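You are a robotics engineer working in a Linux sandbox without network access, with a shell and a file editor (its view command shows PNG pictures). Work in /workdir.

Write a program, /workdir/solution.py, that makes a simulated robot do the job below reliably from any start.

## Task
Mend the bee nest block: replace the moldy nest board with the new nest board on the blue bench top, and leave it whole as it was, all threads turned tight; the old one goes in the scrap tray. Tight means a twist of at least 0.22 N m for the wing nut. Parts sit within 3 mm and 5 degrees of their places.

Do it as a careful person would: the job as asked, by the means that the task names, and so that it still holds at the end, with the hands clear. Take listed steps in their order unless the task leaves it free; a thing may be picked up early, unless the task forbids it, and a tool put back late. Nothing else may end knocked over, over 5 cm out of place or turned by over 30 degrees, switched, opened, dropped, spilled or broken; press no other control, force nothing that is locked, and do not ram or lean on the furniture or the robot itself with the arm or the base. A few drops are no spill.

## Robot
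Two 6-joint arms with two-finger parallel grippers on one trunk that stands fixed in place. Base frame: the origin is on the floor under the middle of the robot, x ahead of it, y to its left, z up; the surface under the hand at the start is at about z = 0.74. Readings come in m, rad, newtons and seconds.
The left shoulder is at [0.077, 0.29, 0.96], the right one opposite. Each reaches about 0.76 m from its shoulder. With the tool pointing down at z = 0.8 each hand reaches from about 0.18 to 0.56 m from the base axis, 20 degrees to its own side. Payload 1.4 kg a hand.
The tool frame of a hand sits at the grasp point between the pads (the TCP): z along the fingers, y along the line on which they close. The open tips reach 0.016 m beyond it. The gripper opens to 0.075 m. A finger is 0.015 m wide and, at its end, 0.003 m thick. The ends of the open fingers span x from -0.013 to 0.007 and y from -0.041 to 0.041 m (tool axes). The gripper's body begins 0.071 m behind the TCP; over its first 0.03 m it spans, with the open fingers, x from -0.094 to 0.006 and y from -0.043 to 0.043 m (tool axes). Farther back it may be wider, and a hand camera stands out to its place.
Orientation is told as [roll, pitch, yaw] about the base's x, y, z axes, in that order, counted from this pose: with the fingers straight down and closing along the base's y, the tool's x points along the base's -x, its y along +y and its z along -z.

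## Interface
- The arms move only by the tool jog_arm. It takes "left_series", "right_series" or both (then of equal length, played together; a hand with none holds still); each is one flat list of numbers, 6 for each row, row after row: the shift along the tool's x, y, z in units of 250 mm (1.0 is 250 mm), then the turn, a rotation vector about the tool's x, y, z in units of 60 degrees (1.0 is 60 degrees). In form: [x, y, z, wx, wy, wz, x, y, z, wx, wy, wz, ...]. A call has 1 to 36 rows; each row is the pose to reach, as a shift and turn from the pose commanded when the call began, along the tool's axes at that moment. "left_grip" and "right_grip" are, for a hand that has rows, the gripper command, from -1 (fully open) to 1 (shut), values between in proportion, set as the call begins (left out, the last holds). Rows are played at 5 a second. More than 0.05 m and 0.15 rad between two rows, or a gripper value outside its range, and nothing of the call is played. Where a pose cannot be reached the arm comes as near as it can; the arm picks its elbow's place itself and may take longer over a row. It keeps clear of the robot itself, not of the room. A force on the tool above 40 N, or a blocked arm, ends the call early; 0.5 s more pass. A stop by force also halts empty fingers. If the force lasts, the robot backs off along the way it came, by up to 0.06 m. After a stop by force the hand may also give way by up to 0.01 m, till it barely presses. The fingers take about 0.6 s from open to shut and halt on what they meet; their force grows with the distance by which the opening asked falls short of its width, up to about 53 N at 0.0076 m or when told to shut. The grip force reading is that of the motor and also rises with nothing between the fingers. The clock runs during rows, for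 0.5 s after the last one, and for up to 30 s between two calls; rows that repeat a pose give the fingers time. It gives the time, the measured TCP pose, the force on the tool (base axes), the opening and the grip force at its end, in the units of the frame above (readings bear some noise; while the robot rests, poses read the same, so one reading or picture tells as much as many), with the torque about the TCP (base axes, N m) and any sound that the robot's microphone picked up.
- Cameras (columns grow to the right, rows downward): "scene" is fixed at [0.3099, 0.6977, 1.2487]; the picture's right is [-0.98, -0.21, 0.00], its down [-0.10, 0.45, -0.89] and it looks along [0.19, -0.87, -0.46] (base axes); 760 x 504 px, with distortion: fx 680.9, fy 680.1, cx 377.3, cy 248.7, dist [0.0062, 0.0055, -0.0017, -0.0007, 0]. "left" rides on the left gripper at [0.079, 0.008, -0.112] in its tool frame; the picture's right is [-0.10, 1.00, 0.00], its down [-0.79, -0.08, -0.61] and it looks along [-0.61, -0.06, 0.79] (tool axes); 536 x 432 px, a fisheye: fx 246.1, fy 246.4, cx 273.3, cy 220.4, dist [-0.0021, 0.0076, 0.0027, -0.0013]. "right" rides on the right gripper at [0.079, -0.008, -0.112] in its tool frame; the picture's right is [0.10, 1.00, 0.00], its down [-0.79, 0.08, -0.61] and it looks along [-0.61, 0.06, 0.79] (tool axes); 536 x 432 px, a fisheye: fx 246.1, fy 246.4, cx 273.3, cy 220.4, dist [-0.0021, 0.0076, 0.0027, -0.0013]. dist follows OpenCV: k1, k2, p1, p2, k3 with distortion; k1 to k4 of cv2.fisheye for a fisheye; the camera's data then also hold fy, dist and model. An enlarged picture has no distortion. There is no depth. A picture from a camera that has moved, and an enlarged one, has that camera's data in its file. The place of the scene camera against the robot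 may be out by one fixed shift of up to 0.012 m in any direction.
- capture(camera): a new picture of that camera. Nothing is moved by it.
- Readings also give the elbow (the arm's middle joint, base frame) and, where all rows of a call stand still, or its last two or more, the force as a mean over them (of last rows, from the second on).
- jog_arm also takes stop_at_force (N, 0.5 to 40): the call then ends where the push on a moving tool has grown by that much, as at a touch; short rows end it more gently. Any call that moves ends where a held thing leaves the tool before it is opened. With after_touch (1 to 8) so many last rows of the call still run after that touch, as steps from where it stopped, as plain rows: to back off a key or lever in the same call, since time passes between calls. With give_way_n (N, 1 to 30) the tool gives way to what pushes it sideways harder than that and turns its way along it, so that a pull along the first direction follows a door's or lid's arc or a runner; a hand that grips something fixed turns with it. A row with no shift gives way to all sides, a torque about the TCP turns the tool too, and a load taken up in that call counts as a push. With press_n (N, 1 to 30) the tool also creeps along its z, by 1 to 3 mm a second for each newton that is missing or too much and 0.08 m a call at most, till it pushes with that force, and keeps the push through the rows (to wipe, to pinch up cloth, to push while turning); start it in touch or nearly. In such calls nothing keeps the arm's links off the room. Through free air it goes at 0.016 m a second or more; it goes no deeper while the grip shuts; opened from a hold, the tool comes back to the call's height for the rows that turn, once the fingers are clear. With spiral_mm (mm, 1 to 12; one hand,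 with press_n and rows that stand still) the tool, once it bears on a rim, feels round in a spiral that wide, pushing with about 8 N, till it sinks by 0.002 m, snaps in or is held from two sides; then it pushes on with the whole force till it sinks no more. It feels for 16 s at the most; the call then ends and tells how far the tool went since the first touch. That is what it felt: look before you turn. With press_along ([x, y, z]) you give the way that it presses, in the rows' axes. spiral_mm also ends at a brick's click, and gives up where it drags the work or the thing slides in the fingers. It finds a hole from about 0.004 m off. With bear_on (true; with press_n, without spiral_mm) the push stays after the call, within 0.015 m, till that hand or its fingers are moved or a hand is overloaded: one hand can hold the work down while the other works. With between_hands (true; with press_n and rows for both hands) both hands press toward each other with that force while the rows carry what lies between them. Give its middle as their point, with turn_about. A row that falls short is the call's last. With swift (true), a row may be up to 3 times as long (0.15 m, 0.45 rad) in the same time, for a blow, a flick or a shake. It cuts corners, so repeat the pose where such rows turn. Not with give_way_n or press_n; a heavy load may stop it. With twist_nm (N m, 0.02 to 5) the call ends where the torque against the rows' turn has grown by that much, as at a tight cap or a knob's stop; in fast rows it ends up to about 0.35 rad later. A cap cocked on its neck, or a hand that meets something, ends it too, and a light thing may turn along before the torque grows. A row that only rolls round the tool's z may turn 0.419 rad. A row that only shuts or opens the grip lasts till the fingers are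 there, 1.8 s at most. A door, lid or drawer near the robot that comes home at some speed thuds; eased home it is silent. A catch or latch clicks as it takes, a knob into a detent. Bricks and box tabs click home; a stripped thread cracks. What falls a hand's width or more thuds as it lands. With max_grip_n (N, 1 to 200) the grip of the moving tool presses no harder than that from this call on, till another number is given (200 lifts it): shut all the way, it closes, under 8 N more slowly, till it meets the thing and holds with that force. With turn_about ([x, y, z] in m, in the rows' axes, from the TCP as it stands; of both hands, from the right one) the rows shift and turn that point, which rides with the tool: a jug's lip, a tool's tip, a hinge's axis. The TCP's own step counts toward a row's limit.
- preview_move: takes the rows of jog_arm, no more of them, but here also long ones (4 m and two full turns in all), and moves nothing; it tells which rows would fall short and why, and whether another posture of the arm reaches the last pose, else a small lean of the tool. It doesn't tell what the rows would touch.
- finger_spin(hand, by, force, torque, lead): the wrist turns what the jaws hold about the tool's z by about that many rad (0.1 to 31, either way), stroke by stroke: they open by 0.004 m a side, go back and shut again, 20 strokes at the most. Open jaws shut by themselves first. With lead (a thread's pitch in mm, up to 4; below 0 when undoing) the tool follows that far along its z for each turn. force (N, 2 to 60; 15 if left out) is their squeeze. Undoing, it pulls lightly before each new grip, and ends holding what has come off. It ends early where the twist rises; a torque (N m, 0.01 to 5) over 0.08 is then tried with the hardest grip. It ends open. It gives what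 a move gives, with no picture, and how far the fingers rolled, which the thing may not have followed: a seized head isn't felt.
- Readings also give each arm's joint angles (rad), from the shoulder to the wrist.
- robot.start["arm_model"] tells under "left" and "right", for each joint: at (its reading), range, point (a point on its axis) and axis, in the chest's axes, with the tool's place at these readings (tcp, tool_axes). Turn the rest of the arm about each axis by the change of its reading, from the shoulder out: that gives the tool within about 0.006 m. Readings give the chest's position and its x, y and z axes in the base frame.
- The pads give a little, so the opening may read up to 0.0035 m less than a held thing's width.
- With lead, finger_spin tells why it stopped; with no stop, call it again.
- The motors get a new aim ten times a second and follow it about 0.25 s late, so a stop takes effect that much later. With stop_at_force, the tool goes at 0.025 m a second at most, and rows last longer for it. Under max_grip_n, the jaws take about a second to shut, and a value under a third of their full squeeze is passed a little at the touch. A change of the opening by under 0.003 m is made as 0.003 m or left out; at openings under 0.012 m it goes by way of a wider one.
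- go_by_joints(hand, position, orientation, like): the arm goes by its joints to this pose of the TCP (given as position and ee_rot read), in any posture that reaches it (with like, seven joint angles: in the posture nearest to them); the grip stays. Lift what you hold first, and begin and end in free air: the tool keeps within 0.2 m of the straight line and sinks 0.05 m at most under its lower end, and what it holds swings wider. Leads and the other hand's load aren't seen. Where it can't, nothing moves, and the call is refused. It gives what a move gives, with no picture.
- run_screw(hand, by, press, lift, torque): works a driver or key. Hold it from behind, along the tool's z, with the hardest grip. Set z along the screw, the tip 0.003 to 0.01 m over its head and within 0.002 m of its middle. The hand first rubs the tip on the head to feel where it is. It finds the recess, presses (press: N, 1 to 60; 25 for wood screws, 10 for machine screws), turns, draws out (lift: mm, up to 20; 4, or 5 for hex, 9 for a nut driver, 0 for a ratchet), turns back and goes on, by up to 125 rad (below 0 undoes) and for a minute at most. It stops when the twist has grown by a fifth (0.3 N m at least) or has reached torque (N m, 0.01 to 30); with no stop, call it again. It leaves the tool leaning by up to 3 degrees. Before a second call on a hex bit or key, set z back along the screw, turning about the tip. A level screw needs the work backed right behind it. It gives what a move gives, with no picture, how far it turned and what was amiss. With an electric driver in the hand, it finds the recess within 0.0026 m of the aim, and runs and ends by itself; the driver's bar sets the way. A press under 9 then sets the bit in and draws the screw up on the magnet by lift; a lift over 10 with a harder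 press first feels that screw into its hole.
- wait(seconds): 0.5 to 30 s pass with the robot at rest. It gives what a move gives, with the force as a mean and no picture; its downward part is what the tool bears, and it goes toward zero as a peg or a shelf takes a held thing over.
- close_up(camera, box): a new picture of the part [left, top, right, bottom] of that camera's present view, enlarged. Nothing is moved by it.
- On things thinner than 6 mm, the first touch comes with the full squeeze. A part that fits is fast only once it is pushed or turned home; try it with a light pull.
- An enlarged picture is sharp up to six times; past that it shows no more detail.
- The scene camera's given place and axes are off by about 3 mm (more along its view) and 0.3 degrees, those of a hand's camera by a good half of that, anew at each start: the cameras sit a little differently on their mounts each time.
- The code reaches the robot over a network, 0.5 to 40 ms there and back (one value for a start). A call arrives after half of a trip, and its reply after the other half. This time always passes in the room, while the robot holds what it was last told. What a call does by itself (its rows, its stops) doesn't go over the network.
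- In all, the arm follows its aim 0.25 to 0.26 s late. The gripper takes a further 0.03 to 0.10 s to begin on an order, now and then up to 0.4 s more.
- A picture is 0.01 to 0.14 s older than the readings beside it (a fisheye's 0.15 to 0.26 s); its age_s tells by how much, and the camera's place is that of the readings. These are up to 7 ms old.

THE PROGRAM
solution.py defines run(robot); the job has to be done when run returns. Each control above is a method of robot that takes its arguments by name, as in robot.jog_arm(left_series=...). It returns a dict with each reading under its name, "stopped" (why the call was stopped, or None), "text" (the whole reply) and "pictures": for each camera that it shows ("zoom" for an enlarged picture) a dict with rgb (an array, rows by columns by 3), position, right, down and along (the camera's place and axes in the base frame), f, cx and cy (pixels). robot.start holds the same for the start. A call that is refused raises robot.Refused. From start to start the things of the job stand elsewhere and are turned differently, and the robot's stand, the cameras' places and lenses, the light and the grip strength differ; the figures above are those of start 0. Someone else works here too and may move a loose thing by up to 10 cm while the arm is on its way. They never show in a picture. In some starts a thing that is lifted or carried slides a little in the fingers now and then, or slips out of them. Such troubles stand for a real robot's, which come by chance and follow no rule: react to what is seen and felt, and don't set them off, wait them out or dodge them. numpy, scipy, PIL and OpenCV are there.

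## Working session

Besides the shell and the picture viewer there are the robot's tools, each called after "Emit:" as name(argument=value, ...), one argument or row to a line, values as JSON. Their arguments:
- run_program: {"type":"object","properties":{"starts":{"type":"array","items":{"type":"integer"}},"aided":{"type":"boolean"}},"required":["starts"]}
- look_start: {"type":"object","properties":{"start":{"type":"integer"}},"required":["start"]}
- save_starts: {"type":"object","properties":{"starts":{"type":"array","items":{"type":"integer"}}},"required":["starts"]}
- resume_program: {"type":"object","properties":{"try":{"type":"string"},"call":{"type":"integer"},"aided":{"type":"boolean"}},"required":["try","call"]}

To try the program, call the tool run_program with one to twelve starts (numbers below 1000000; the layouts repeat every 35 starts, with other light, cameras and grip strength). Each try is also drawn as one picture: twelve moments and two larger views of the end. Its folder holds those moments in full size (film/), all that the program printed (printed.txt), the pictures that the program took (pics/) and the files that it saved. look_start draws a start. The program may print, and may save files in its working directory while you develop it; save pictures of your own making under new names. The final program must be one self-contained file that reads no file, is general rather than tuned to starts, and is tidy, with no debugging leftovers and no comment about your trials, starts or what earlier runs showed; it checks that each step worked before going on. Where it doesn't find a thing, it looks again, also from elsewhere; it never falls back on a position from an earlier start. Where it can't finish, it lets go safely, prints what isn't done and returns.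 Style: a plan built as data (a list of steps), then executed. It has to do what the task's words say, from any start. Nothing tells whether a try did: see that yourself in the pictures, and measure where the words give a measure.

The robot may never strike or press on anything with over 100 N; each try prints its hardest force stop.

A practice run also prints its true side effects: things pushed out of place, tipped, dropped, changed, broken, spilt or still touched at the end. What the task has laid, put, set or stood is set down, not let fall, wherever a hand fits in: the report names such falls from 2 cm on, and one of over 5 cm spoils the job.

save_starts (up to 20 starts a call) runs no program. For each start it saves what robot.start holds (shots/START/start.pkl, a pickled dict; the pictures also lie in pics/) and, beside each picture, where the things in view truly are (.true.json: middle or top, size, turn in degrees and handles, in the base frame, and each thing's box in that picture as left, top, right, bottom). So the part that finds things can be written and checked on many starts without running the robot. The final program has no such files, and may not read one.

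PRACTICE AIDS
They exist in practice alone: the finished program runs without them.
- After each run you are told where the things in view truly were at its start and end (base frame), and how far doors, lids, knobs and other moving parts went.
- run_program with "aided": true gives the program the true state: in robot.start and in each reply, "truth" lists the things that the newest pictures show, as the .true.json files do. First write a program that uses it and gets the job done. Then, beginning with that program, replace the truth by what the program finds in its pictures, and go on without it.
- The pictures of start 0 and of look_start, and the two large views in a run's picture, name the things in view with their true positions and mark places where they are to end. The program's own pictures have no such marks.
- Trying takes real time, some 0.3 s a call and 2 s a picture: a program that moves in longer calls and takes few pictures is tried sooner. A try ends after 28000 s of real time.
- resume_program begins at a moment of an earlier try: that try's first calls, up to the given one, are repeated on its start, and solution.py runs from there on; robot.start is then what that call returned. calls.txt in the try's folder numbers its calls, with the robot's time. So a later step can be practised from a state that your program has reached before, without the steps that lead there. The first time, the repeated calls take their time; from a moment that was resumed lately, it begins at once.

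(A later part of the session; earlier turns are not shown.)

```bash
cd /workdir; cat dev/src/f_* dev/src/g_*
```

```text
# ---------------------------------------------------------------- the things, and looking at them

QUALITY = {"foot": 0.38, "board": 0.42, "roof": 0.4, "tray": 0.42, "nut": 0.35}
SURE = 1.3
VAGUENESS = {"nut": np.array([0.3, 0.3, 5, 100, 100, 30]) * MM, "tray": six(4 * MM, 0.02)}
WIDE = np.array([10 * MM, 10 * MM, 8 * MM, 0.04, 0.04, 0.08])
ANY_TURN = np.arange(0, 180, 20) * DEG


class Place:
    """Where on the bench something of this length stands: x, y and yaw, as entries of the belief."""

    def __init__(self, belief, T, length=FOOT[0]):
        self.belief, self.length = belief, length
        self.index = belief.add(np.zeros(3), np.zeros(3))
        self.move(T)

    def pose(self, entries=None):
        x, y, yaw = self.belief.mean[self.index] if entries is None else entries
        return level(x, y, BENCH_Z, yaw)

    def move(self, T):
        self.belief.mean[self.index] = [*T[:2, 3], yaw_of(T)]

    def loosen(self, doubt):
        self.belief.loosen(self.index, [doubt, doubt, 2 * doubt / self.length])


class Thing:
    """A thing at an offset from its base, which is a place or the arm that holds it.

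    `seat` is its pose in the whole block; `missing` tells that it has yet to be seen where it is thought to be.
    """

    def __init__(self, name, kind, seat=None):
        self.name, self.kind, self.seat = name, kind, seat
        self.size, self.hue = SIZES[kind], HUES.get(kind)
        self.base, self.offset, self.missing = None, np.eye(4), True

    def pose(self):
        return self.base.pose() @ self.offset

    def corners(self):
        return carry(self.pose(), box(self.size))

    def attach(self, base, offset):
        self.base, self.offset, self.missing = base, offset, False

    def is_under(self, points):
        return (np.abs(carry(inv(self.pose()), points)[:, :2]) < self.size[:2] / 2).all()


class Scene:
    """The things of the job, and what the hands' cameras tell of them."""

    def __init__(self, robot):
        self.belief = Belief()
        self.arms = [Arm(robot, side, self.belief) for side in ("left", "right")]
        self.block = Place(self.belief, np.eye(4))
        self.foot = Thing("the block", "foot", np.eye(4))
        self.layers = [Thing(f"nest board {k + 1}", "board", level(0, 0, FOOT[2] + k * BOARD[2], 0))
                       for k in range(BOARD_COUNT)]
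        self.layers.append(Thing("the roof", "roof", level(0, 0, SEAT - ROOF[2], 0)))
        self.nuts = [Thing(f"wing nut {k + 1}", "nut", level(x, 0, SEAT, 90 * DEG))
                     for k, x in enumerate((ROD_X, -ROD_X))]
        self.new, self.tray = Thing("the new nest board", "board"), Thing("the scrap tray", "tray")
        self.things = [self.foot, *self.layers, *self.nuts, self.new, self.tray]
        for part in (self.foot, *self.layers, *self.nuts):
            part.attach(self.block, part.seat)
        self.foot.missing, self.map = True, None

    def known(self):
        return [thing for thing in self.things if not thing.missing]

    def lost(self):
        return [thing for thing in self.things if thing.missing]

    def standing(self):
        return [thing for thing in self.known() if isinstance(thing.base, Place)]

    def held(self, arm):
        return next((thing for thing in self.things if thing.base is arm), None)

    def stack(self):
        """The layers that are on the rods, from the bottom up."""
        layers = [thing for thing in self.known() if thing.base is self.block and thing.kind in ("board", "roof")]
        return sorted(layers, key=lambda layer: layer.offset[2, 3])

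    def height_of(self, part):
        return part.pose()[2, 3] - BENCH_Z

    def fallen(self, part, T):
        """The pose in which a part rests straight below a pose."""
        floors = [other.pose()[2, 3] + (TRAY_FLOOR if other is self.tray else other.size[2])
                  for other in self.standing()
                  if other is not part and other.kind != "nut" and other.is_under(T[None, :3, 3])]
        return level(*T[:2, 3], max(floors, default=BENCH_Z), yaw_of(T))

    def put(self, thing, T, doubt):
        """Note that a thing stands by itself at about this pose."""
        place = self.block if thing is self.foot else Place(self.belief, T, thing.size[0])
        place.move(T)
        place.loosen(doubt)
        thing.attach(place, level(0, 0, T[2, 3] - BENCH_Z, 0))

    def is_over_rods(self, part):
        return np.linalg.norm((inv(self.block.pose()) @ part.pose() - part.seat)[:2, 3]) < 10 * MM

    def lose(self, part):
        """Note that a part has left the fingers, and is to be looked for below them."""
        if self.is_over_rods(part):
            part.attach(self.block, inv(self.block.pose()) @ part.pose())
        else:
            self.put(part, self.fallen(part, part.pose()), 10 * MM)
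        part.missing = True

    def shape_of(self, thing):
        """A thing's shape, and the things that this shape stands for."""
        shape, stack = SHAPES[thing.kind], self.stack() if thing is self.foot else []
        if stack:
            shape += SHAPES[stack[-1].kind].at(stack[-1].offset)
        if len(stack) > 1:
            shape += cuboid(BOARD * [1, 1, len(stack) - 1]).at(stack[0].seat)
        return shape, [thing, *stack]

    def fit(self, arm, thing, T, spread, picture=None, turns=(0,), demand=1.0):
        """A thing's pose in the camera's frame, from about T; None if the picture does not show it there."""
        shape, members = self.shape_of(thing)
        others = [BULK[other.kind].at(other.pose()) for other in self.known()
                  if other not in members and not (other.base is self.block and self.foot.missing)]
        cover = total(others).blank(0.4 * MM) + hand_shape(arm.opening).at(arm.pose()).blank(0.8 * MM)
        if picture is None:
            points = (shape.at(T) + cover).seen_from(arm.camera()[:3, 3])[:, 0]
            if arm.sees(points).sum() < 30:
                return None
            picture = arm.photo(np.vstack([points + 2 * spread[:3] * way for way in (-1, 1)]))
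        guesses = [turned(T, turn) for turn in turns]
        fits = [fit_shape(picture, shape + cover.at(inv(G)), [inv(arm.camera()) @ G], spread) for G in guesses]
        best = max(filter(None, fits), key=lambda fit: fit.quality, default=None)
        return best if best and best.quality > demand * QUALITY[thing.kind] else None

    def mismatch(self, arm, thing, seen):
        """The entries of the belief that decide where a standing thing shows, and how they miss the pose seen."""
        return (np.append(arm.errors, thing.base.index),
                lambda x: as_six(inv(arm.camera(x[:-3]) @ seen) @ thing.base.pose(x[-3:]) @ thing.offset))

    def learn(self, arm, thing, fit):
        """Correct a standing thing's place, and the arm's errors, by a fit; False if the two disagree."""
        same_way = np.cos(yaw_of(arm.camera() @ fit.pose) - yaw_of(thing.pose())) > 0
        noise = 2 * fit.covariance + np.diag(VAGUENESS.get(thing.kind, six(0.25 * MM, 0.001)) ** 2)
        return self.belief.update(*self.mismatch(arm, thing, turned(fit.pose, 0 if same_way else np.pi)), noise)

    def locate(self, arm, thing, doubt, picture=None):
        """Look for a standing thing near its known place, from which it may have moved by `doubt`."""
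        thing.base.loosen(doubt)
        index, miss = self.mismatch(arm, thing, inv(arm.camera()) @ thing.pose())
        _, _, covariance = self.belief.linearise(index, miss, self.belief.mean[index])
        spread = np.minimum(np.sqrt(np.diag(covariance)) + six(0.6 * MM, 0.002), WIDE)
        if thing.kind == "nut":
            spread[5] = 0.25
        fit = self.fit(arm, thing, thing.pose(), spread, picture)
        return fit is not None and self.learn(arm, thing, fit)

    def look(self, arm, thing, doubt=1 * MM, picture=None):
        if not (self.locate(arm, thing, doubt, picture) or self.locate(arm, thing, 6 * MM)):
            thing.missing = True
            raise Trouble(f"{thing.name} is not where it was")

    def likely_poses(self, thing, view):
        """Where a view suggests that a thing stands, and where it was last thought to be."""
        others = [other for other in self.standing() if other not in (thing, self.tray)
                  and not (other.base is self.block and (thing is self.foot or self.foot.missing))]
        cover = total(solid(other.corners()) for other in others).blank(2 * MM)
        faces = [(thing, 0)]
        if thing is self.foot:
            faces = [(top, top.offset[2, 3]) for top in self.stack()[-1:]] + faces
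        elif thing.base and self.height_of(thing) > 10 * MM:
            faces.append((thing, self.fallen(thing, thing.pose())[2, 3] - BENCH_Z))
        poses = [view.candidates(face.size, face.hue, floor + face.size[2] / 2, cover) for face, floor in faces]
        if self.map:
            poses = [[T for T in some if distance(T, thing.pose()) < 0.25] for some in poses]
        poses = [T for some in poses for T in some[:3]]
        if self.map or not thing.missing:
            poses.insert(0 if self.map else 1, thing.pose())
        return poses if thing in (self.foot, self.tray) else [self.fallen(thing, T) for T in poses]

    def spot(self, arm, thing, view):
        """Look for a standing thing all over a view."""
        spread, turns = WIDE, np.array([0, -10, 10]) * DEG
        if thing.kind == "nut":
            spread, turns = np.array([3 * MM, 3 * MM, 2 * MM, 0.01, 0.01, 0.15]), ANY_TURN
        for T in self.likely_poses(thing, view):
            fit = self.fit(arm, thing, T, spread, turns=turns, demand=SURE)
            if fit is None:
                continue
            before = (thing.base, thing.offset, thing.missing)
            if thing.missing:
                found, yaw = arm.camera() @ fit.pose, yaw_of(thing.pose()) if thing.base else 0
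                self.put(thing, level(*found[:2, 3], T[2, 3], yaw + wrap(yaw_of(found) - yaw, np.pi)), 50 * MM)
            if self.learn(arm, thing, fit):
                arm.calibrated |= thing is self.foot
                return True
            if thing is self.foot:
                self.belief.loosen(arm.offsets, np.full(6, 0.01))
            thing.base, thing.offset, thing.missing = before
        return False

    def spot_on_rods(self, arm, part):
        """Look for a part that was lost over the rods, at every height at which it can have stayed."""
        top, nut = [self.foot, *self.stack()][-1], part.kind == "nut"
        lowest, yaw = top.offset[2, 3] + top.size[2], yaw_of(part.offset)
        spread = np.array([1.5 * MM, 1.5 * MM, 3 * MM, 0.01, 0.02, 0.15 if nut else 0.01])
        for height in np.arange(lowest, ROD_TOP + 5 * MM, 9 * MM):
            T = self.block.pose() @ level(part.seat[0, 3], 0, height, yaw)
            fit = self.fit(arm, part, T, spread, turns=ANY_TURN if nut else (0,), demand=SURE)
            found = fit and inv(self.block.pose()) @ arm.camera() @ fit.pose
            if fit and found[2, 3] > lowest - 4 * MM:
                height = found[2, 3] if found[2, 3] > lowest + 3 * MM else lowest
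                part.attach(self.block, level(part.seat[0, 3], 0, height, yaw_of(found)))
                return True
        return False

    def look_round(self, arm):
        """Look for the block and for all that is missing; gives the picture and the motors' angles."""
        shot = arm.photo(), arm.motors
        if not arm.fingers_found:
            arm.fingers_found = arm.find_fingers()
        self.spot(arm, self.foot, arm.view(*shot))
        for thing in self.lost():
            if thing is not self.foot and not (thing.base is self.block and self.spot_on_rods(arm, thing)):
                self.spot(arm, thing, arm.view(*shot))
        return shot

    def in_fingers(self, part):
        return abs(part.base.opening - part.size[1]) < 5 * MM

    def check_grip(self, part):
        if not self.in_fingers(part):
            raise Trouble(f"{part.name} is not in the fingers")

    def gauge_held(self, part):
        """Measure how a part sits in the fingers."""
        self.check_grip(part)
        arm = part.base
        close = np.array([2.5 * MM, 0.6 * MM, 2 * MM, 0.012, 0.04, 0.15 if part.kind == "nut" else 0.01])
        fit = (self.fit(arm, part, part.pose(), close, demand=SURE)
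               or self.fit(arm, part, part.pose(), close * [4, 1, 3, 1, 5, 2]))
        if fit is None:
            raise Trouble(f"cannot make out {part.name} in the fingers")
        part.offset = inv(arm.pose()) @ arm.camera() @ fit.pose

    def gauge_nut(self, arm, nut, search=False):
        """Measure the block, and the turn and the height of a nut on its rod."""
        picture = arm.photo(carry(nut.pose(), corners((-0.04, -0.04, -0.005), (0.04, 0.04, 0.02))))
        self.look(arm, self.foot, picture=picture)
        spread = np.array([0.5 * MM, 0.5 * MM, 1.5 * MM, 0.003, 0.003, 0.15])
        fit = (not search and self.fit(arm, nut, nut.pose(), spread, picture, demand=SURE)
               or self.fit(arm, nut, nut.pose(), spread, picture, ANY_TURN))
        if fit is None:
            nut.missing = True
            raise Trouble(f"cannot make out {nut.name} on its rod")
        found = inv(self.block.pose()) @ arm.camera() @ fit.pose
        nut.offset = level(nut.seat[0, 3], 0, found[2, 3], yaw_of(found))

    def shades(self, arm):
        """How bright the side of each nest board in the block is."""
        picture = arm.photo(carry(self.block.pose(), box(np.append(ROOF[:2], SEAT))))
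        seen = inv(arm.camera()) @ self.block.pose()
        side = np.sign(inv(seen)[1, 3]) * BOARD[1] / 2
        face = lattice(np.linspace(-0.06, 0.06, 30), [side], np.linspace(4, 11, 4) * MM).reshape(-1, 3)
        pixels = [picture.project(carry(seen @ board.seat, face)) for board in self.layers[:-1]]
        return np.median(tones(picture.colours(np.array(pixels))).sum(2), axis=1)

    def clearance(self, points, ignore=None):
        """How far points are from all that stands on the bench, but for what stands at one place."""
        gaps = [np.full(points.shape[:-1], 1.0) if self.map is None else self.map.gap(points)]
        gaps += [np.linalg.norm(points[..., :2] - arm.chain.points[0, :2], axis=-1) - 0.07 for arm in self.arms]
        for thing in self.things:
            if isinstance(thing.base, Place) and not (ignore and distance(thing.base.pose(), ignore.pose()) < 25 * MM):
                gaps.append(gap_to_box(points, thing.pose(), thing.size))
                if thing is self.foot:
                    gaps.append(gap_to_box(points, thing.pose(), np.array([2 * ROD_X + 8 * MM, 20 * MM, ROD_TOP])))
        return np.min(gaps, 0)


# ---------------------------------------------------------------- choosing grasps, places and paths

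PINCH = 12 * MM
PINCH_HEIGHT = 8 * MM
SWEEP = 98 * DEG


def hand_over(T, lean=0.0, back=0.0):
    """The tool's pose with the fingers pinching at T, `back` of it toward the camera, and leaning that way."""
    return T @ pose((-back, 0, 0), (0, -lean, 0)) @ pose(turn=TOOL_DOWN) @ pose((0, 0, -PINCH))


def grasps_of(kind):
    """Poses of the tool in a part's frame, what each costs, and which let the camera see the rods' foot."""
    if kind == "nut":
        ways = lattice([0, np.pi], np.array([6, 10, 14, 20]) * DEG, [0]).reshape(-1, 3)
    else:
        ways = lattice([0, np.pi], np.array([0, 8, 16, 24]) * DEG, np.array([0, 15, 30, 42]) * MM).reshape(-1, 3)
    _, lean, back = ways.T
    tools = np.array([hand_over(level(0, 0, PINCH_HEIGHT, flip), *way) for flip, *way in ways])
    costs = 0.6 * np.abs(lean - 9 * DEG) + (kind != "nut") * 5 * np.abs(back - 18 * MM)
    return tools, costs, (kind == "nut") | (back >= 0.1 * lean - 14 * MM) & (back >= 0.17 * (lean - 8 * DEG))


def footprint(size):
    return lattice(np.linspace(-0.5, 0.5, 7), np.linspace(-0.5, 0.5, 4), [0]).reshape(-1, 3) * size


class Planner(Scene):
    """A merit of 1 means ample reach and room, one of 0 that there is none left."""

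    def headroom(self, T, place):
        """How far a part or the fingertips rise from a pose to be clear of the place where it is."""
        return np.maximum(BENCH_Z + ROD_TOP + 16 * MM - T[..., 2, 3], 45 * MM) if place is self.block else 40 * MM

    def merit(self, poses, grasps, place=None):
        """The merit of holding a part, for each arm, grasp and pose; `place` is what it rests on."""
        above = poses.copy()
        above[:, 2, 3] += self.headroom(poses, place)
        tools = np.array([poses, above])[:, None] @ grasps[:, None]
        reach = np.array([arm.slack(tools).min(0) for arm in self.arms]) / 0.15
        hand = hand_points(FULL_OPENING)
        gap, worth = np.full(reach.shape[1:], -1.0), (reach > 0).any(0)
        points = carry(tools[0][worth], hand)
        over_bench = points[..., 2] - BENCH_Z + np.where(hand[:, 2] > -20 * MM, 15 * MM, -5 * MM)
        gap[worth] = np.minimum(self.clearance(points, place), over_bench).min(-1)
        return np.minimum(reach, gap / (15 * MM)).clip(-1, 1)

    def ways_to_hold(self, part, threading=False):
        """The grasps of a part where it is now, with the merit and the cost of each for each arm."""
        if part.base in self.arms:
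            return inv(part.offset)[None], np.where([[arm is part.base] for arm in self.arms], 1.0, -9.0), np.zeros(1)
        grasps, costs, sighted = grasps_of(part.kind)
        merit = self.merit(part.pose()[None], grasps, part.base)[..., 0]
        keep = (merit > 0).any(0) & (sighted | (not threading))
        return grasps[keep], merit[:, keep], costs[keep]

    def best_transfer(self, part, targets, place, arms=None):
        """The merit, arm, grasp and target of the best way to take a part to one of the targets."""
        grasps, at_source, costs = self.ways_to_hold(part, place is self.block)
        if not len(grasps):
            return -1, None, None, None
        merit = np.minimum(at_source[..., None], self.merit(targets, grasps, place))
        merit[[arm not in (arms or self.arms) for arm in self.arms]] = -9
        a, g, t = np.unravel_index((merit - costs[:, None] - 0.002 * np.arange(len(targets))).argmax(), merit.shape)
        return merit[a, g, t], self.arms[a], grasps[g], targets[t]

    def free_spots(self, part, near, margin):
        """Poses on the bare bench with a margin round the part, the nearest ones first."""
        cells = GRID[::5, ::5][self.map.room[::5, ::5] > part.size[1] / 2 + margin / 2]
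        spots = np.array([level(*cell, yaw) for cell in cells for yaw in np.arange(0, 180, 20) * DEG])
        spots = spots[on_grid(self.map.room, carry(spots, footprint(part.size))).min(1) > margin / 2]
        place = part.base if isinstance(part.base, Place) and part.base is not self.block else None
        spots = spots[self.clearance(carry(spots, footprint(part.size) + [0, 0, 8 * MM]), place).min(1) > margin]
        return spots[np.argsort(np.linalg.norm(spots[:, :2, 3] - near[:2, 3], axis=1), kind="stable")]

    def best_spot(self, part, onward=None, place=None, arms=None):
        """Like best_transfer, to a free spot from which the part can go on to one of the `onward` poses."""
        grasps, at_source, costs = self.ways_to_hold(part)
        best = (-1, None, None, None)
        if onward is not None:
            later, later_costs, sighted = grasps_of(part.kind)
            at_end = self.merit(onward, later, place).max(2) - 9 * (~sighted & (place is self.block))
            at_end[[arm not in (arms or self.arms) for arm in self.arms]] = -9
        for margin, worth in ((32 * MM, 1.0), (20 * MM, 0.6)) if len(grasps) else ():
            spots = self.free_spots(part, part.pose(), margin)
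            for first in range(0, len(spots), 60):
                some = spots[first:first + 60]
                score = np.minimum(at_source[..., None], self.merit(some, grasps)) - costs[:, None]
                if onward is not None and score.max() > best[0]:
                    back = np.minimum(at_end[..., None], self.merit(some, later)) - later_costs[:, None]
                    score = np.minimum(score, back.max((0, 1))) + 0.05 * score
                a, g, t = np.unravel_index(score.argmax(), score.shape)
                value = min(score[a, g, t], worth) - 0.5 * np.linalg.norm(some[t, :2, 3] - part.pose()[:2, 3])
                if value > best[0] and score[a, g, t] > -0.1:
                    best = (value, self.arms[a], grasps[g], some[t])
                if best[0] > min(worth, at_source.max()) - 0.5 * np.linalg.norm(some[-1, :2, 3] - part.pose()[:2, 3]) - 0.1:
                    break
        if best[1] is None:
            raise Trouble(f"there is no free spot within reach for {part.name}")
        return best

    def best_wrench(self, rod):
        """The merit, arm, grasp and middle heading for turning a nut that sits at this pose."""
        grasps, costs, _ = (ways[:4] for ways in grasps_of("nut"))
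        choices = []
        for arm in self.arms:
            middle = arm.chain.bearing(rod)
            poses = np.array([level(*rod[:3, 3] + [0, 0, rise], middle + turn)
                              for turn in np.linspace(-SWEEP, SWEEP, 7) for rise in (0, 30 * MM)])
            merits = (arm.slack(poses @ grasps[:, None]).min(1) / 0.15).clip(-1, 1.5)
            choices += [(merit - cost, arm, grasp, middle) for merit, cost, grasp in zip(merits, costs, grasps)]
        return max(choices, key=lambda choice: choice[0])

    def work_merit(self, T):
        """How well the arms could work on the block if it stood at a pose."""
        nuts = min(self.best_wrench(T @ nut.seat)[0] for nut in self.nuts)
        if nuts < 0:
            return nuts
        grasps, costs, sighted = grasps_of("board")
        boards = self.merit((T @ self.new.seat)[None], grasps, self.block)[..., 0] - costs
        return min(nuts, boards[:, sighted].max() + 0.1, boards.max(1).min() + 0.5)

    def best_work_pose(self):
        """The pose nearest to the block's own, with a free way to it, at which it is well within reach."""
        here = self.block.pose()
        shifts = lattice(np.arange(-14, 5), np.arange(-10, 11), [0]).reshape(-1, 3) * 10 * MM
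        best = (self.work_merit(here) + 0.3, here)
        for shift in shifts[np.argsort(np.linalg.norm(shifts, axis=1), kind="stable")][1:]:
            if best[0] > 0.8:
                break
            way = np.array([pose(shift * share) @ here for share in (0.5, 1)])
            points = carry(way, footprint(FOOT) + [0, 0, 8 * MM])
            if on_grid(self.map.room, points).min() > 8 * MM and self.clearance(points, self.block).min() > 22 * MM:
                best = max(best, (self.work_merit(way[1]) - 0.001, way[1]), key=lambda choice: choice[0])
        return best[1]

    def aloft(self, arm, T, height):
        """The posture at or above a height over a pose, drawn in toward the shoulder as far as need be."""
        T = raised(T, max(height - T[2, 3], 0))
        inward = unit((arm.chain.points[0] - T[:3, 3]) * [1, 1, 0])
        poses = np.array([pose(inward * step) @ T for step in np.arange(20) * 10 * MM])
        return arm.chain.inverse(poses[(arm.slack(poses) > 0.03).argmax()])

    def best_trail(self, arm, goal):
        """Postures that lead to a pose, as low as is clear of everything."""
        start, end = arm.joints(), arm.chain.inverse(goal)
        if arm.slack(goal) < -0.08:
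            raise Trouble(f"the {arm.side} arm cannot reach there")
        points = hand_points(arm.opening)
        for thing in self.known():
            if thing.base is arm:
                points = np.vstack([points, carry(thing.offset, footprint(thing.size))])
        best = (-np.inf, None)
        for height in (None, 0.81, 0.85, 0.89, 0.92, 0.95, 0.98):
            stops = [start, *(self.aloft(arm, T, height) for T in (arm.pose(), goal) if height), end]
            if np.isnan(stops).any():
                continue
            trail = np.vstack([np.linspace(a, b, 25) for a, b in zip(stops, stops[1:])])
            tools = arm.chain.forward(trail)
            swept = carry(tools, points)
            gap = np.minimum(self.clearance(swept), swept[..., 2] - BENCH_Z).min(1)
            gone = np.append(0, np.cumsum(strides(tools)))
            wanted = np.minimum(gap[0] + 0.15 * gone, gap[-1] + 0.15 * (gone[-1] - gone)).clip(None, 25 * MM)
            best = max(best, ((gap - wanted).min(), trail), key=lambda choice: choice[0])
            if best[0] > -3 * MM:
                break
        return best[1]
```

```bash
cd /workdir; cat dev/src/h_*
```

```text
# ---------------------------------------------------------------- handling

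HOVER = 4.5 * MM
AIMS = np.array([(0, 0, 0), (0, 0, 0), (0, 0, 0), (1, 0, 0), (-1, 0, 0), (0, 1, 0), (0, -1, 0),
                 (0, 0, 14), (0, 0, -14), (2, 0, 0), (-2, 0, 0)]) * MM


class Hands(Planner):
    """Taking, carrying and putting down. Each method checks its work and raises Trouble if it failed."""

    def park(self, arm):
        goal = hand_over(level(0.2, 0.42 * arm.sign, 0.99, 30 * DEG * arm.sign))
        if distance(arm.pose(), goal) > 50 * MM:
            arm.run_along(self.best_trail(arm, goal), FAST)

    def travel(self, arm, goal):
        self.park(next(other for other in self.arms if other is not arm))
        arm.run_along(self.best_trail(arm, goal), STEADY if self.held(arm) else FAST)
        if distance(arm.pose(), goal) > 35 * MM:
            arm.relax()
            raise Trouble(f"something holds the {arm.side} arm back")

    def open_hand(self, arm):
        if arm.opening < FULL_OPENING - 2 * MM:
            arm.grip(FULL_OPENING)

    def withdraw(self, arm, height):
        """Go straight up, by this much or as far as the arm reaches."""
        poses = np.array([raised(arm.pose(), share * height) for share in np.linspace(1, 0, 11)])
        arm.line(poses[(arm.slack(poses) > min(0, arm.slack(poses[-1]) - 0.01)).argmax()], STEADY / 2)

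    def grasp(self, arm, part, grasp):
        """Close the fingers on a standing part."""
        witness, planned = self.foot if part.base is self.block else part, part.pose()
        self.open_hand(arm)
        self.travel(arm, raised(planned @ grasp, self.headroom(planned, part.base)))
        self.look(arm, witness, 2 * MM)
        if distance(planned, part.pose()) > 25 * MM:
            raise Trouble(f"{part.name} has moved")
        arm.line(raised(part.pose() @ grasp, 22 * MM), STEADY / 2)
        self.look(arm, witness)
        arm.line(part.pose() @ grasp)
        self.look(arm, witness, 0.5 * MM)
        arm.settle(part.pose() @ grasp, 1.3 * MM)
        if distance(arm.pose(), part.pose() @ grasp) > 3.5 * MM:
            raise Trouble(f"the fingers did not get round {part.name}")
        arm.grip(0)
        if abs(arm.opening - part.size[1]) > 5 * MM:
            witness.missing = True
            raise Trouble(f"the fingers missed {part.name}")

    def take(self, arm, part, grasp):
        """Lift a part clear of where it is, unless it is in the hand already."""
        if part.base is arm:
            return
        place = part.base
        self.grasp(arm, part, grasp)
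        offset = inv(arm.pose()) @ part.pose()
        offset[1, 3] = 0
        part.attach(arm, offset)
        if place is self.block:
            self.glide(part, ROD_TOP + 3 * MM)
        self.withdraw(arm, 14 * MM if place is self.block else 35 * MM)
        self.gauge_held(part)

    def lower(self, part, target):
        """Lower a held part until it rests at about this pose."""
        arm = part.base
        for gap in (22 * MM, 6 * MM):
            arm.line(raised(target, gap) @ inv(part.offset), rest=1)
            if part.pose()[2, 3] > target[2, 3] + gap + 7 * MM:
                raise Trouble(f"something is in the way of {part.name}")
        arm.settle(raised(target, 6 * MM) @ inv(part.offset), 3 * MM)
        for depth in np.array([4, 8, 12]) * MM:
            arm.line(raised(target, -depth) @ inv(part.offset), CREEP, push=TOUCH)
            if part.pose()[2, 3] - target[2, 3] + depth > 2.5 * MM:
                return
        raise Trouble(f"nothing bears {part.name}")

    def set_down(self, part, target):
        """Stand a held part at a pose, and see that it stays there."""
        arm = part.base
        self.travel(arm, raised(target, 40 * MM) @ inv(part.offset))
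        self.gauge_held(part)
        self.lower(part, target)
        self.check_grip(part)
        resting = level(*part.pose()[:2, 3], target[2, 3], yaw_of(part.pose()))
        arm.relax()
        arm.grip(FULL_OPENING)
        self.put(part, resting, 2 * MM)
        self.withdraw(arm, 40 * MM)
        self.look(arm, part, 2 * MM)

    def on_rods(self, part, height):
        """The tool's pose with a held part in line with the rods, the way round that it is now."""
        turn = yaw_of(part.pose()) - yaw_of(self.block.pose())
        turn -= 0 if part.kind == "nut" else wrap(turn, np.pi)
        return self.block.pose() @ level(part.seat[0, 3], 0, height, turn) @ inv(part.offset)

    def glide(self, part, height):
        """Slide a held part up or down the rods, in short steps, never forcing it."""
        arm, sticking = part.base, 0
        while abs(height - self.height_of(part)) > 2.5 * MM:
            step = np.clip(height - self.height_of(part), -13 * MM, 13 * MM)
            before = self.height_of(part)
            arm.line(self.on_rods(part, before + step), SLOW, push=TOUCH, rest=1)
            if (self.height_of(part) - before) * np.sign(step) < abs(step) / 2 - 1 * MM:
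                arm.relax()
                sticking += 1
                if sticking > 4:
                    raise Trouble(f"{part.name} sticks on the rods")
                self.sight(part)

    def sight(self, part):
        """Measure how a held part sits in the fingers and where the block is."""
        arm = part.base
        self.gauge_held(part)
        self.look(arm, self.foot)

    def line_up(self, part, aim):
        """Bring a held part to where a dip lands its holes on the tips of the rods."""
        arm = part.base
        goal = self.on_rods(part, ROD_TOP - 0.5 * MM) @ part.offset @ level(aim[0], aim[1], 0, aim[2])
        holes = [(0, 0, 0)] if part.kind == "nut" else [(-ROD_X, 0, 0), (ROD_X, 0, 0)]
        tolerance = np.array([0.1, 0.1, 0.1, 15, 15, 50 if part.kind == "nut" else 2]) * MM
        for _ in range(8):
            drop = part.pose()[2, 3] - goal[2, 3]
            landing = arm.chain.forward(arm.dipped(drop)) @ part.offset
            miss = np.linalg.norm((carry(landing, holes) - carry(goal, holes))[:, :2], axis=1).max()
            if miss < 0.45 * MM and 1.5 * MM < drop < 9 * MM and tilt_of(landing) < 1.5 * DEG:
                break
            by_wrist = arm.chain.approach(arm.dipped(drop), goal, tolerance, np.array([1e-5, 1, 1e-5, 1, 1, 1]),
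                                          part.offset)
            if tilt_of(arm.chain.forward(by_wrist) @ part.offset) > 1.2 * DEG or not 2.5 * MM < drop < 9 * MM:
                posture = arm.chain.inverse(goal @ inv(part.offset))
                posture[1] += HOVER / arm.chain.jacobian(posture)[2, 1]
                arm.line(arm.chain.forward(posture), rest=1)
            else:
                by_wrist[:3] = arm.joints()[:3]
                arm.follow(by_wrist[None], push=TOUCH)
        return part.pose()[2, 3] - goal[2, 3]

    def slips_on(self, part):
        """Whether light dips take a held part from the tips of the rods down onto them."""
        for k in range(8):
            before = self.height_of(part)
            part.base.dip(3.5 * MM)
            if self.height_of(part) < ROD_TOP - 4.5 * MM:
                return True
            if k and self.height_of(part) > before - 0.6 * MM:
                break
        return False

    def thread(self, part, target, height):
        """Take a held part over the rods, turned like the target, and down them to a height."""
        arm = part.base
        self.travel(arm, raised(target, BENCH_Z + ROD_TOP + 18 * MM - target[2, 3]) @ inv(part.offset))
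        self.sight(part)
        arm.line(self.on_rods(part, ROD_TOP + HOVER + 1.5 * MM))
        for aim in AIMS:
            self.line_up(part, aim)
            self.sight(part)
            arm.dip(self.line_up(part, aim) + 3 * MM)
            if self.slips_on(part):
                break
            arm.dip(self.height_of(part) - ROD_TOP - HOVER)
        else:
            raise Trouble(f"{part.name} does not go onto the rods")
        self.glide(part, height + 2 * MM)
        arm.line(self.on_rods(part, height - 3 * MM), CREEP, push=TOUCH)
        self.check_grip(part)

    def bring(self, part, targets, place):
        """Get a part into a hand that can take it to one of the targets, and give that target."""
        merit, arm, grasp, target = self.best_transfer(part, targets, place)
        if merit < 0.25:
            detour, other, first_grasp, spot = self.best_spot(part, targets, place)
            if detour > merit + 0.1:
                self.take(other, part, first_grasp)
                self.set_down(part, spot)
                merit, arm, grasp, target = self.best_transfer(part, targets, place)
        if merit < -0.25:
            raise Trouble(f"no hand can take {part.name} to its place")
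        self.take(arm, part, grasp)
        return target

    def shift_block(self, place):
        """Carry the bolted block, just off the bench, to a place."""
        roof = self.layers[-1]
        grasps, costs, _ = grasps_of("roof")
        ends = np.array([roof.pose(), place.pose() @ roof.offset])
        merit = self.merit(ends, grasps, self.block).min(2) - costs - 8 * np.abs(grasps[:, 0, 3])
        a, g = np.unravel_index(merit.argmax(), merit.shape)
        arm = self.arms[a]
        self.grasp(arm, roof, grasps[g])
        offset = inv(arm.pose()) @ self.block.pose()
        try:
            arm.line(raised(arm.pose(), 5 * MM), CREEP, push=BLOCK_WEIGHT * UP)
            arm.line(raised(place.pose(), 5 * MM) @ inv(offset), SLOW, push=BLOCK_WEIGHT * UP)
            arm.settle(raised(place.pose(), 3 * MM) @ inv(offset), 1.5 * MM, push=BLOCK_WEIGHT * UP)
            arm.line(raised(place.pose(), -2 * MM) @ inv(offset), CREEP, push=TOUCH)
        finally:
            self.block.move(arm.pose() @ offset)
            self.block.loosen(2 * MM)
        self.open_hand(arm)
        self.withdraw(arm, 45 * MM)
        self.look(arm, self.foot, 2 * MM)


# ---------------------------------------------------------------- turning a wing nut

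QUARTER = 90 * DEG
LOOSEN, TIGHTEN = 1, -1
LIGHT_GRIP = NUT[1] - 4 * MM
TIGHT_READING = 0.4  # N m at the wrist: the 0.22 that is asked for, the joint's own friction and a margin


class Wrench:
    """A hand that turns a nut in half turns. Headings are counted from the middle of its stroke."""

    def __init__(self, hands, nut):
        self.hands, self.nut = hands, nut
        _, self.arm, self.grasp, self.middle = hands.best_wrench(hands.block.pose() @ nut.seat)

    def rise(self):
        return self.hands.height_of(self.nut) - SEAT

    def heading(self):
        return wrap(yaw_of(self.arm.pose() @ inv(self.grasp)) - self.middle)

    def nut_at(self, heading, rise):
        return level(*(self.hands.block.pose() @ self.nut.seat)[:3, 3] + rise * UP, self.middle + heading)

    def tool(self, heading, rise):
        return self.nut_at(heading, rise) @ self.grasp

    def start(self, way):
        """The heading, as far back as can be, at which the fingers fit beside the wings."""
        wings = way * (yaw_of(self.nut.pose()) - self.middle)
        return way * max(wrap(wings + 30 * DEG, np.pi) - 30 * DEG, -QUARTER)

    def sweep(self, heading, pace, lead=0.0, **options):
        first, rise = self.heading(), self.rise()
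        turns = eased(abs(heading - first) / pace) * (heading - first)
        poses = [self.tool(first + turn, rise + lead * turn / (2 * np.pi)) for turn in turns]
        return self.arm.follow(self.arm.chain.inverse(poses), **options)

    def come(self, way):
        """Bring the open fingers round the nut."""
        self.hands.open_hand(self.arm)
        self.hands.travel(self.arm, self.tool(self.start(way), self.rise() + 35 * MM))
        self.hands.look(self.arm, self.hands.foot, 2 * MM)
        self.hands.gauge_nut(self.arm, self.nut, search=True)
        self.arm.line(self.tool(self.heading(), self.rise()))

    def engage(self, way, opening):
        """Swing the open fingers back and close them on the nut."""
        self.hands.open_hand(self.arm)
        for _ in range(3):
            if abs(self.start(way) - self.heading()) > 12 * DEG:
                self.sweep(self.start(way), 0.3)
            self.hands.gauge_nut(self.arm, self.nut)
            if abs(self.start(way) - self.heading()) <= 12 * DEG:
                break
        self.arm.settle(self.tool(self.heading(), self.rise()), 1.3 * MM, rest=1)
        self.arm.grip(opening)
        if abs(self.arm.opening - NUT[1]) > 5 * MM:
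            raise Trouble(f"the fingers missed {self.nut.name}")

    def turn(self, heading, pace, push, **options):
        """Turn the gripped nut, pushing it up or down the while; False if the twist stopped it."""
        first = self.heading()
        done = self.sweep(heading, pace, PITCH, rest=1, push=push * UP, **options)
        turn = self.heading() - first
        self.nut.offset = turned(raised(self.nut.offset, PITCH * turn / (2 * np.pi)), turn)
        return done

    def is_free(self, held):
        """Whether the nut, at this offset from the tool, has left its thread."""
        hands, arm = self.hands, self.arm
        if (arm.pose() @ held)[2, 3] - BENCH_Z - SEAT < THREAD_LENGTH + 1.5 * MM:
            return False
        fit = hands.fit(arm, hands.foot, hands.block.pose(), six(2 * MM, 0.015))
        return bool(fit) and (inv(arm.camera() @ fit.pose) @ arm.pose() @ held)[2, 3] - SEAT > THREAD_LENGTH + 2 * MM

    def unscrew(self):
        """Turn the nut off its thread and lift it from the rod."""
        self.come(LOOSEN)
        for _ in range(24):
            seated = self.rise() < 0.9 * MM
            self.engage(LOOSEN, 0 if seated else LIGHT_GRIP)
            held, last = inv(self.arm.pose()) @ self.nut.pose(), self.rise() > THREAD_LENGTH - 1.1 * MM
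            self.turn(QUARTER, 0.12 if seated else 0.2, -8 if seated else 2.5 * last, twist_nm=0.8)
            if last and self.is_free(held):
                self.nut.attach(self.arm, held)
                self.arm.grip(0)
                self.hands.glide(self.nut, ROD_TOP + 3 * MM)
                self.hands.withdraw(self.arm, 14 * MM)
                return self.hands.gauge_held(self.nut)
        raise Trouble(f"{self.nut.name} does not come off")

    def start_thread(self):
        """Set the held nut on its rod and give it a first half turn."""
        self.hands.thread(self.nut, self.nut_at(QUARTER, 0), SEAT + THREAD_LENGTH)
        turn = yaw_of(self.nut.pose()) - yaw_of(self.hands.block.pose())
        self.nut.attach(self.hands.block, level(self.nut.seat[0, 3], 0, SEAT + THREAD_LENGTH, turn))
        self.arm.grip(LIGHT_GRIP)
        self.turn(-QUARTER, 0.2, -2.5, twist_nm=0.2)

    def run_down(self):
        """Turn the nut down until it touches the roof."""
        for _ in range(24):
            self.engage(TIGHTEN, LIGHT_GRIP)
            if self.rise() > 1.0 * MM:
                self.turn(-QUARTER, 0.2, -2.5 * (self.rise() > THREAD_LENGTH - 1.2 * MM), twist_nm=0.2)
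            elif not self.turn(-QUARTER, 0.08, -6, twist_nm=0.1):
                return
        raise Trouble(f"{self.nut.name} does not run down")

    def tighten(self):
        """Turn the seated nut on in small steps, pressing so that the block holds still, until it is tight."""
        for _ in range(5):
            self.engage(TIGHTEN, 0)
            heading, twists = self.heading() - 5 * DEG, [0, 0]
            while heading > -SWEEP:
                self.turn(heading, 0.1, -12)
                twists.append(abs(self.arm.twist))
                if np.mean(twists[-3:]) > TIGHT_READING or np.mean(twists[-2:]) > 1.15 * TIGHT_READING:
                    return
                heading -= (10 if len(twists) > 4 and twists[-1] < 0.28 else 4) * DEG
        raise Trouble(f"{self.nut.name} does not get tight")

    def leave(self):
        self.arm.relax()
        self.hands.open_hand(self.arm)
        self.hands.gauge_nut(self.arm, self.nut)
        self.hands.withdraw(self.arm, 35 * MM)
        if self.rise() > 1.2 * MM:
            raise Trouble(f"{self.nut.name} is not down on the roof")
```

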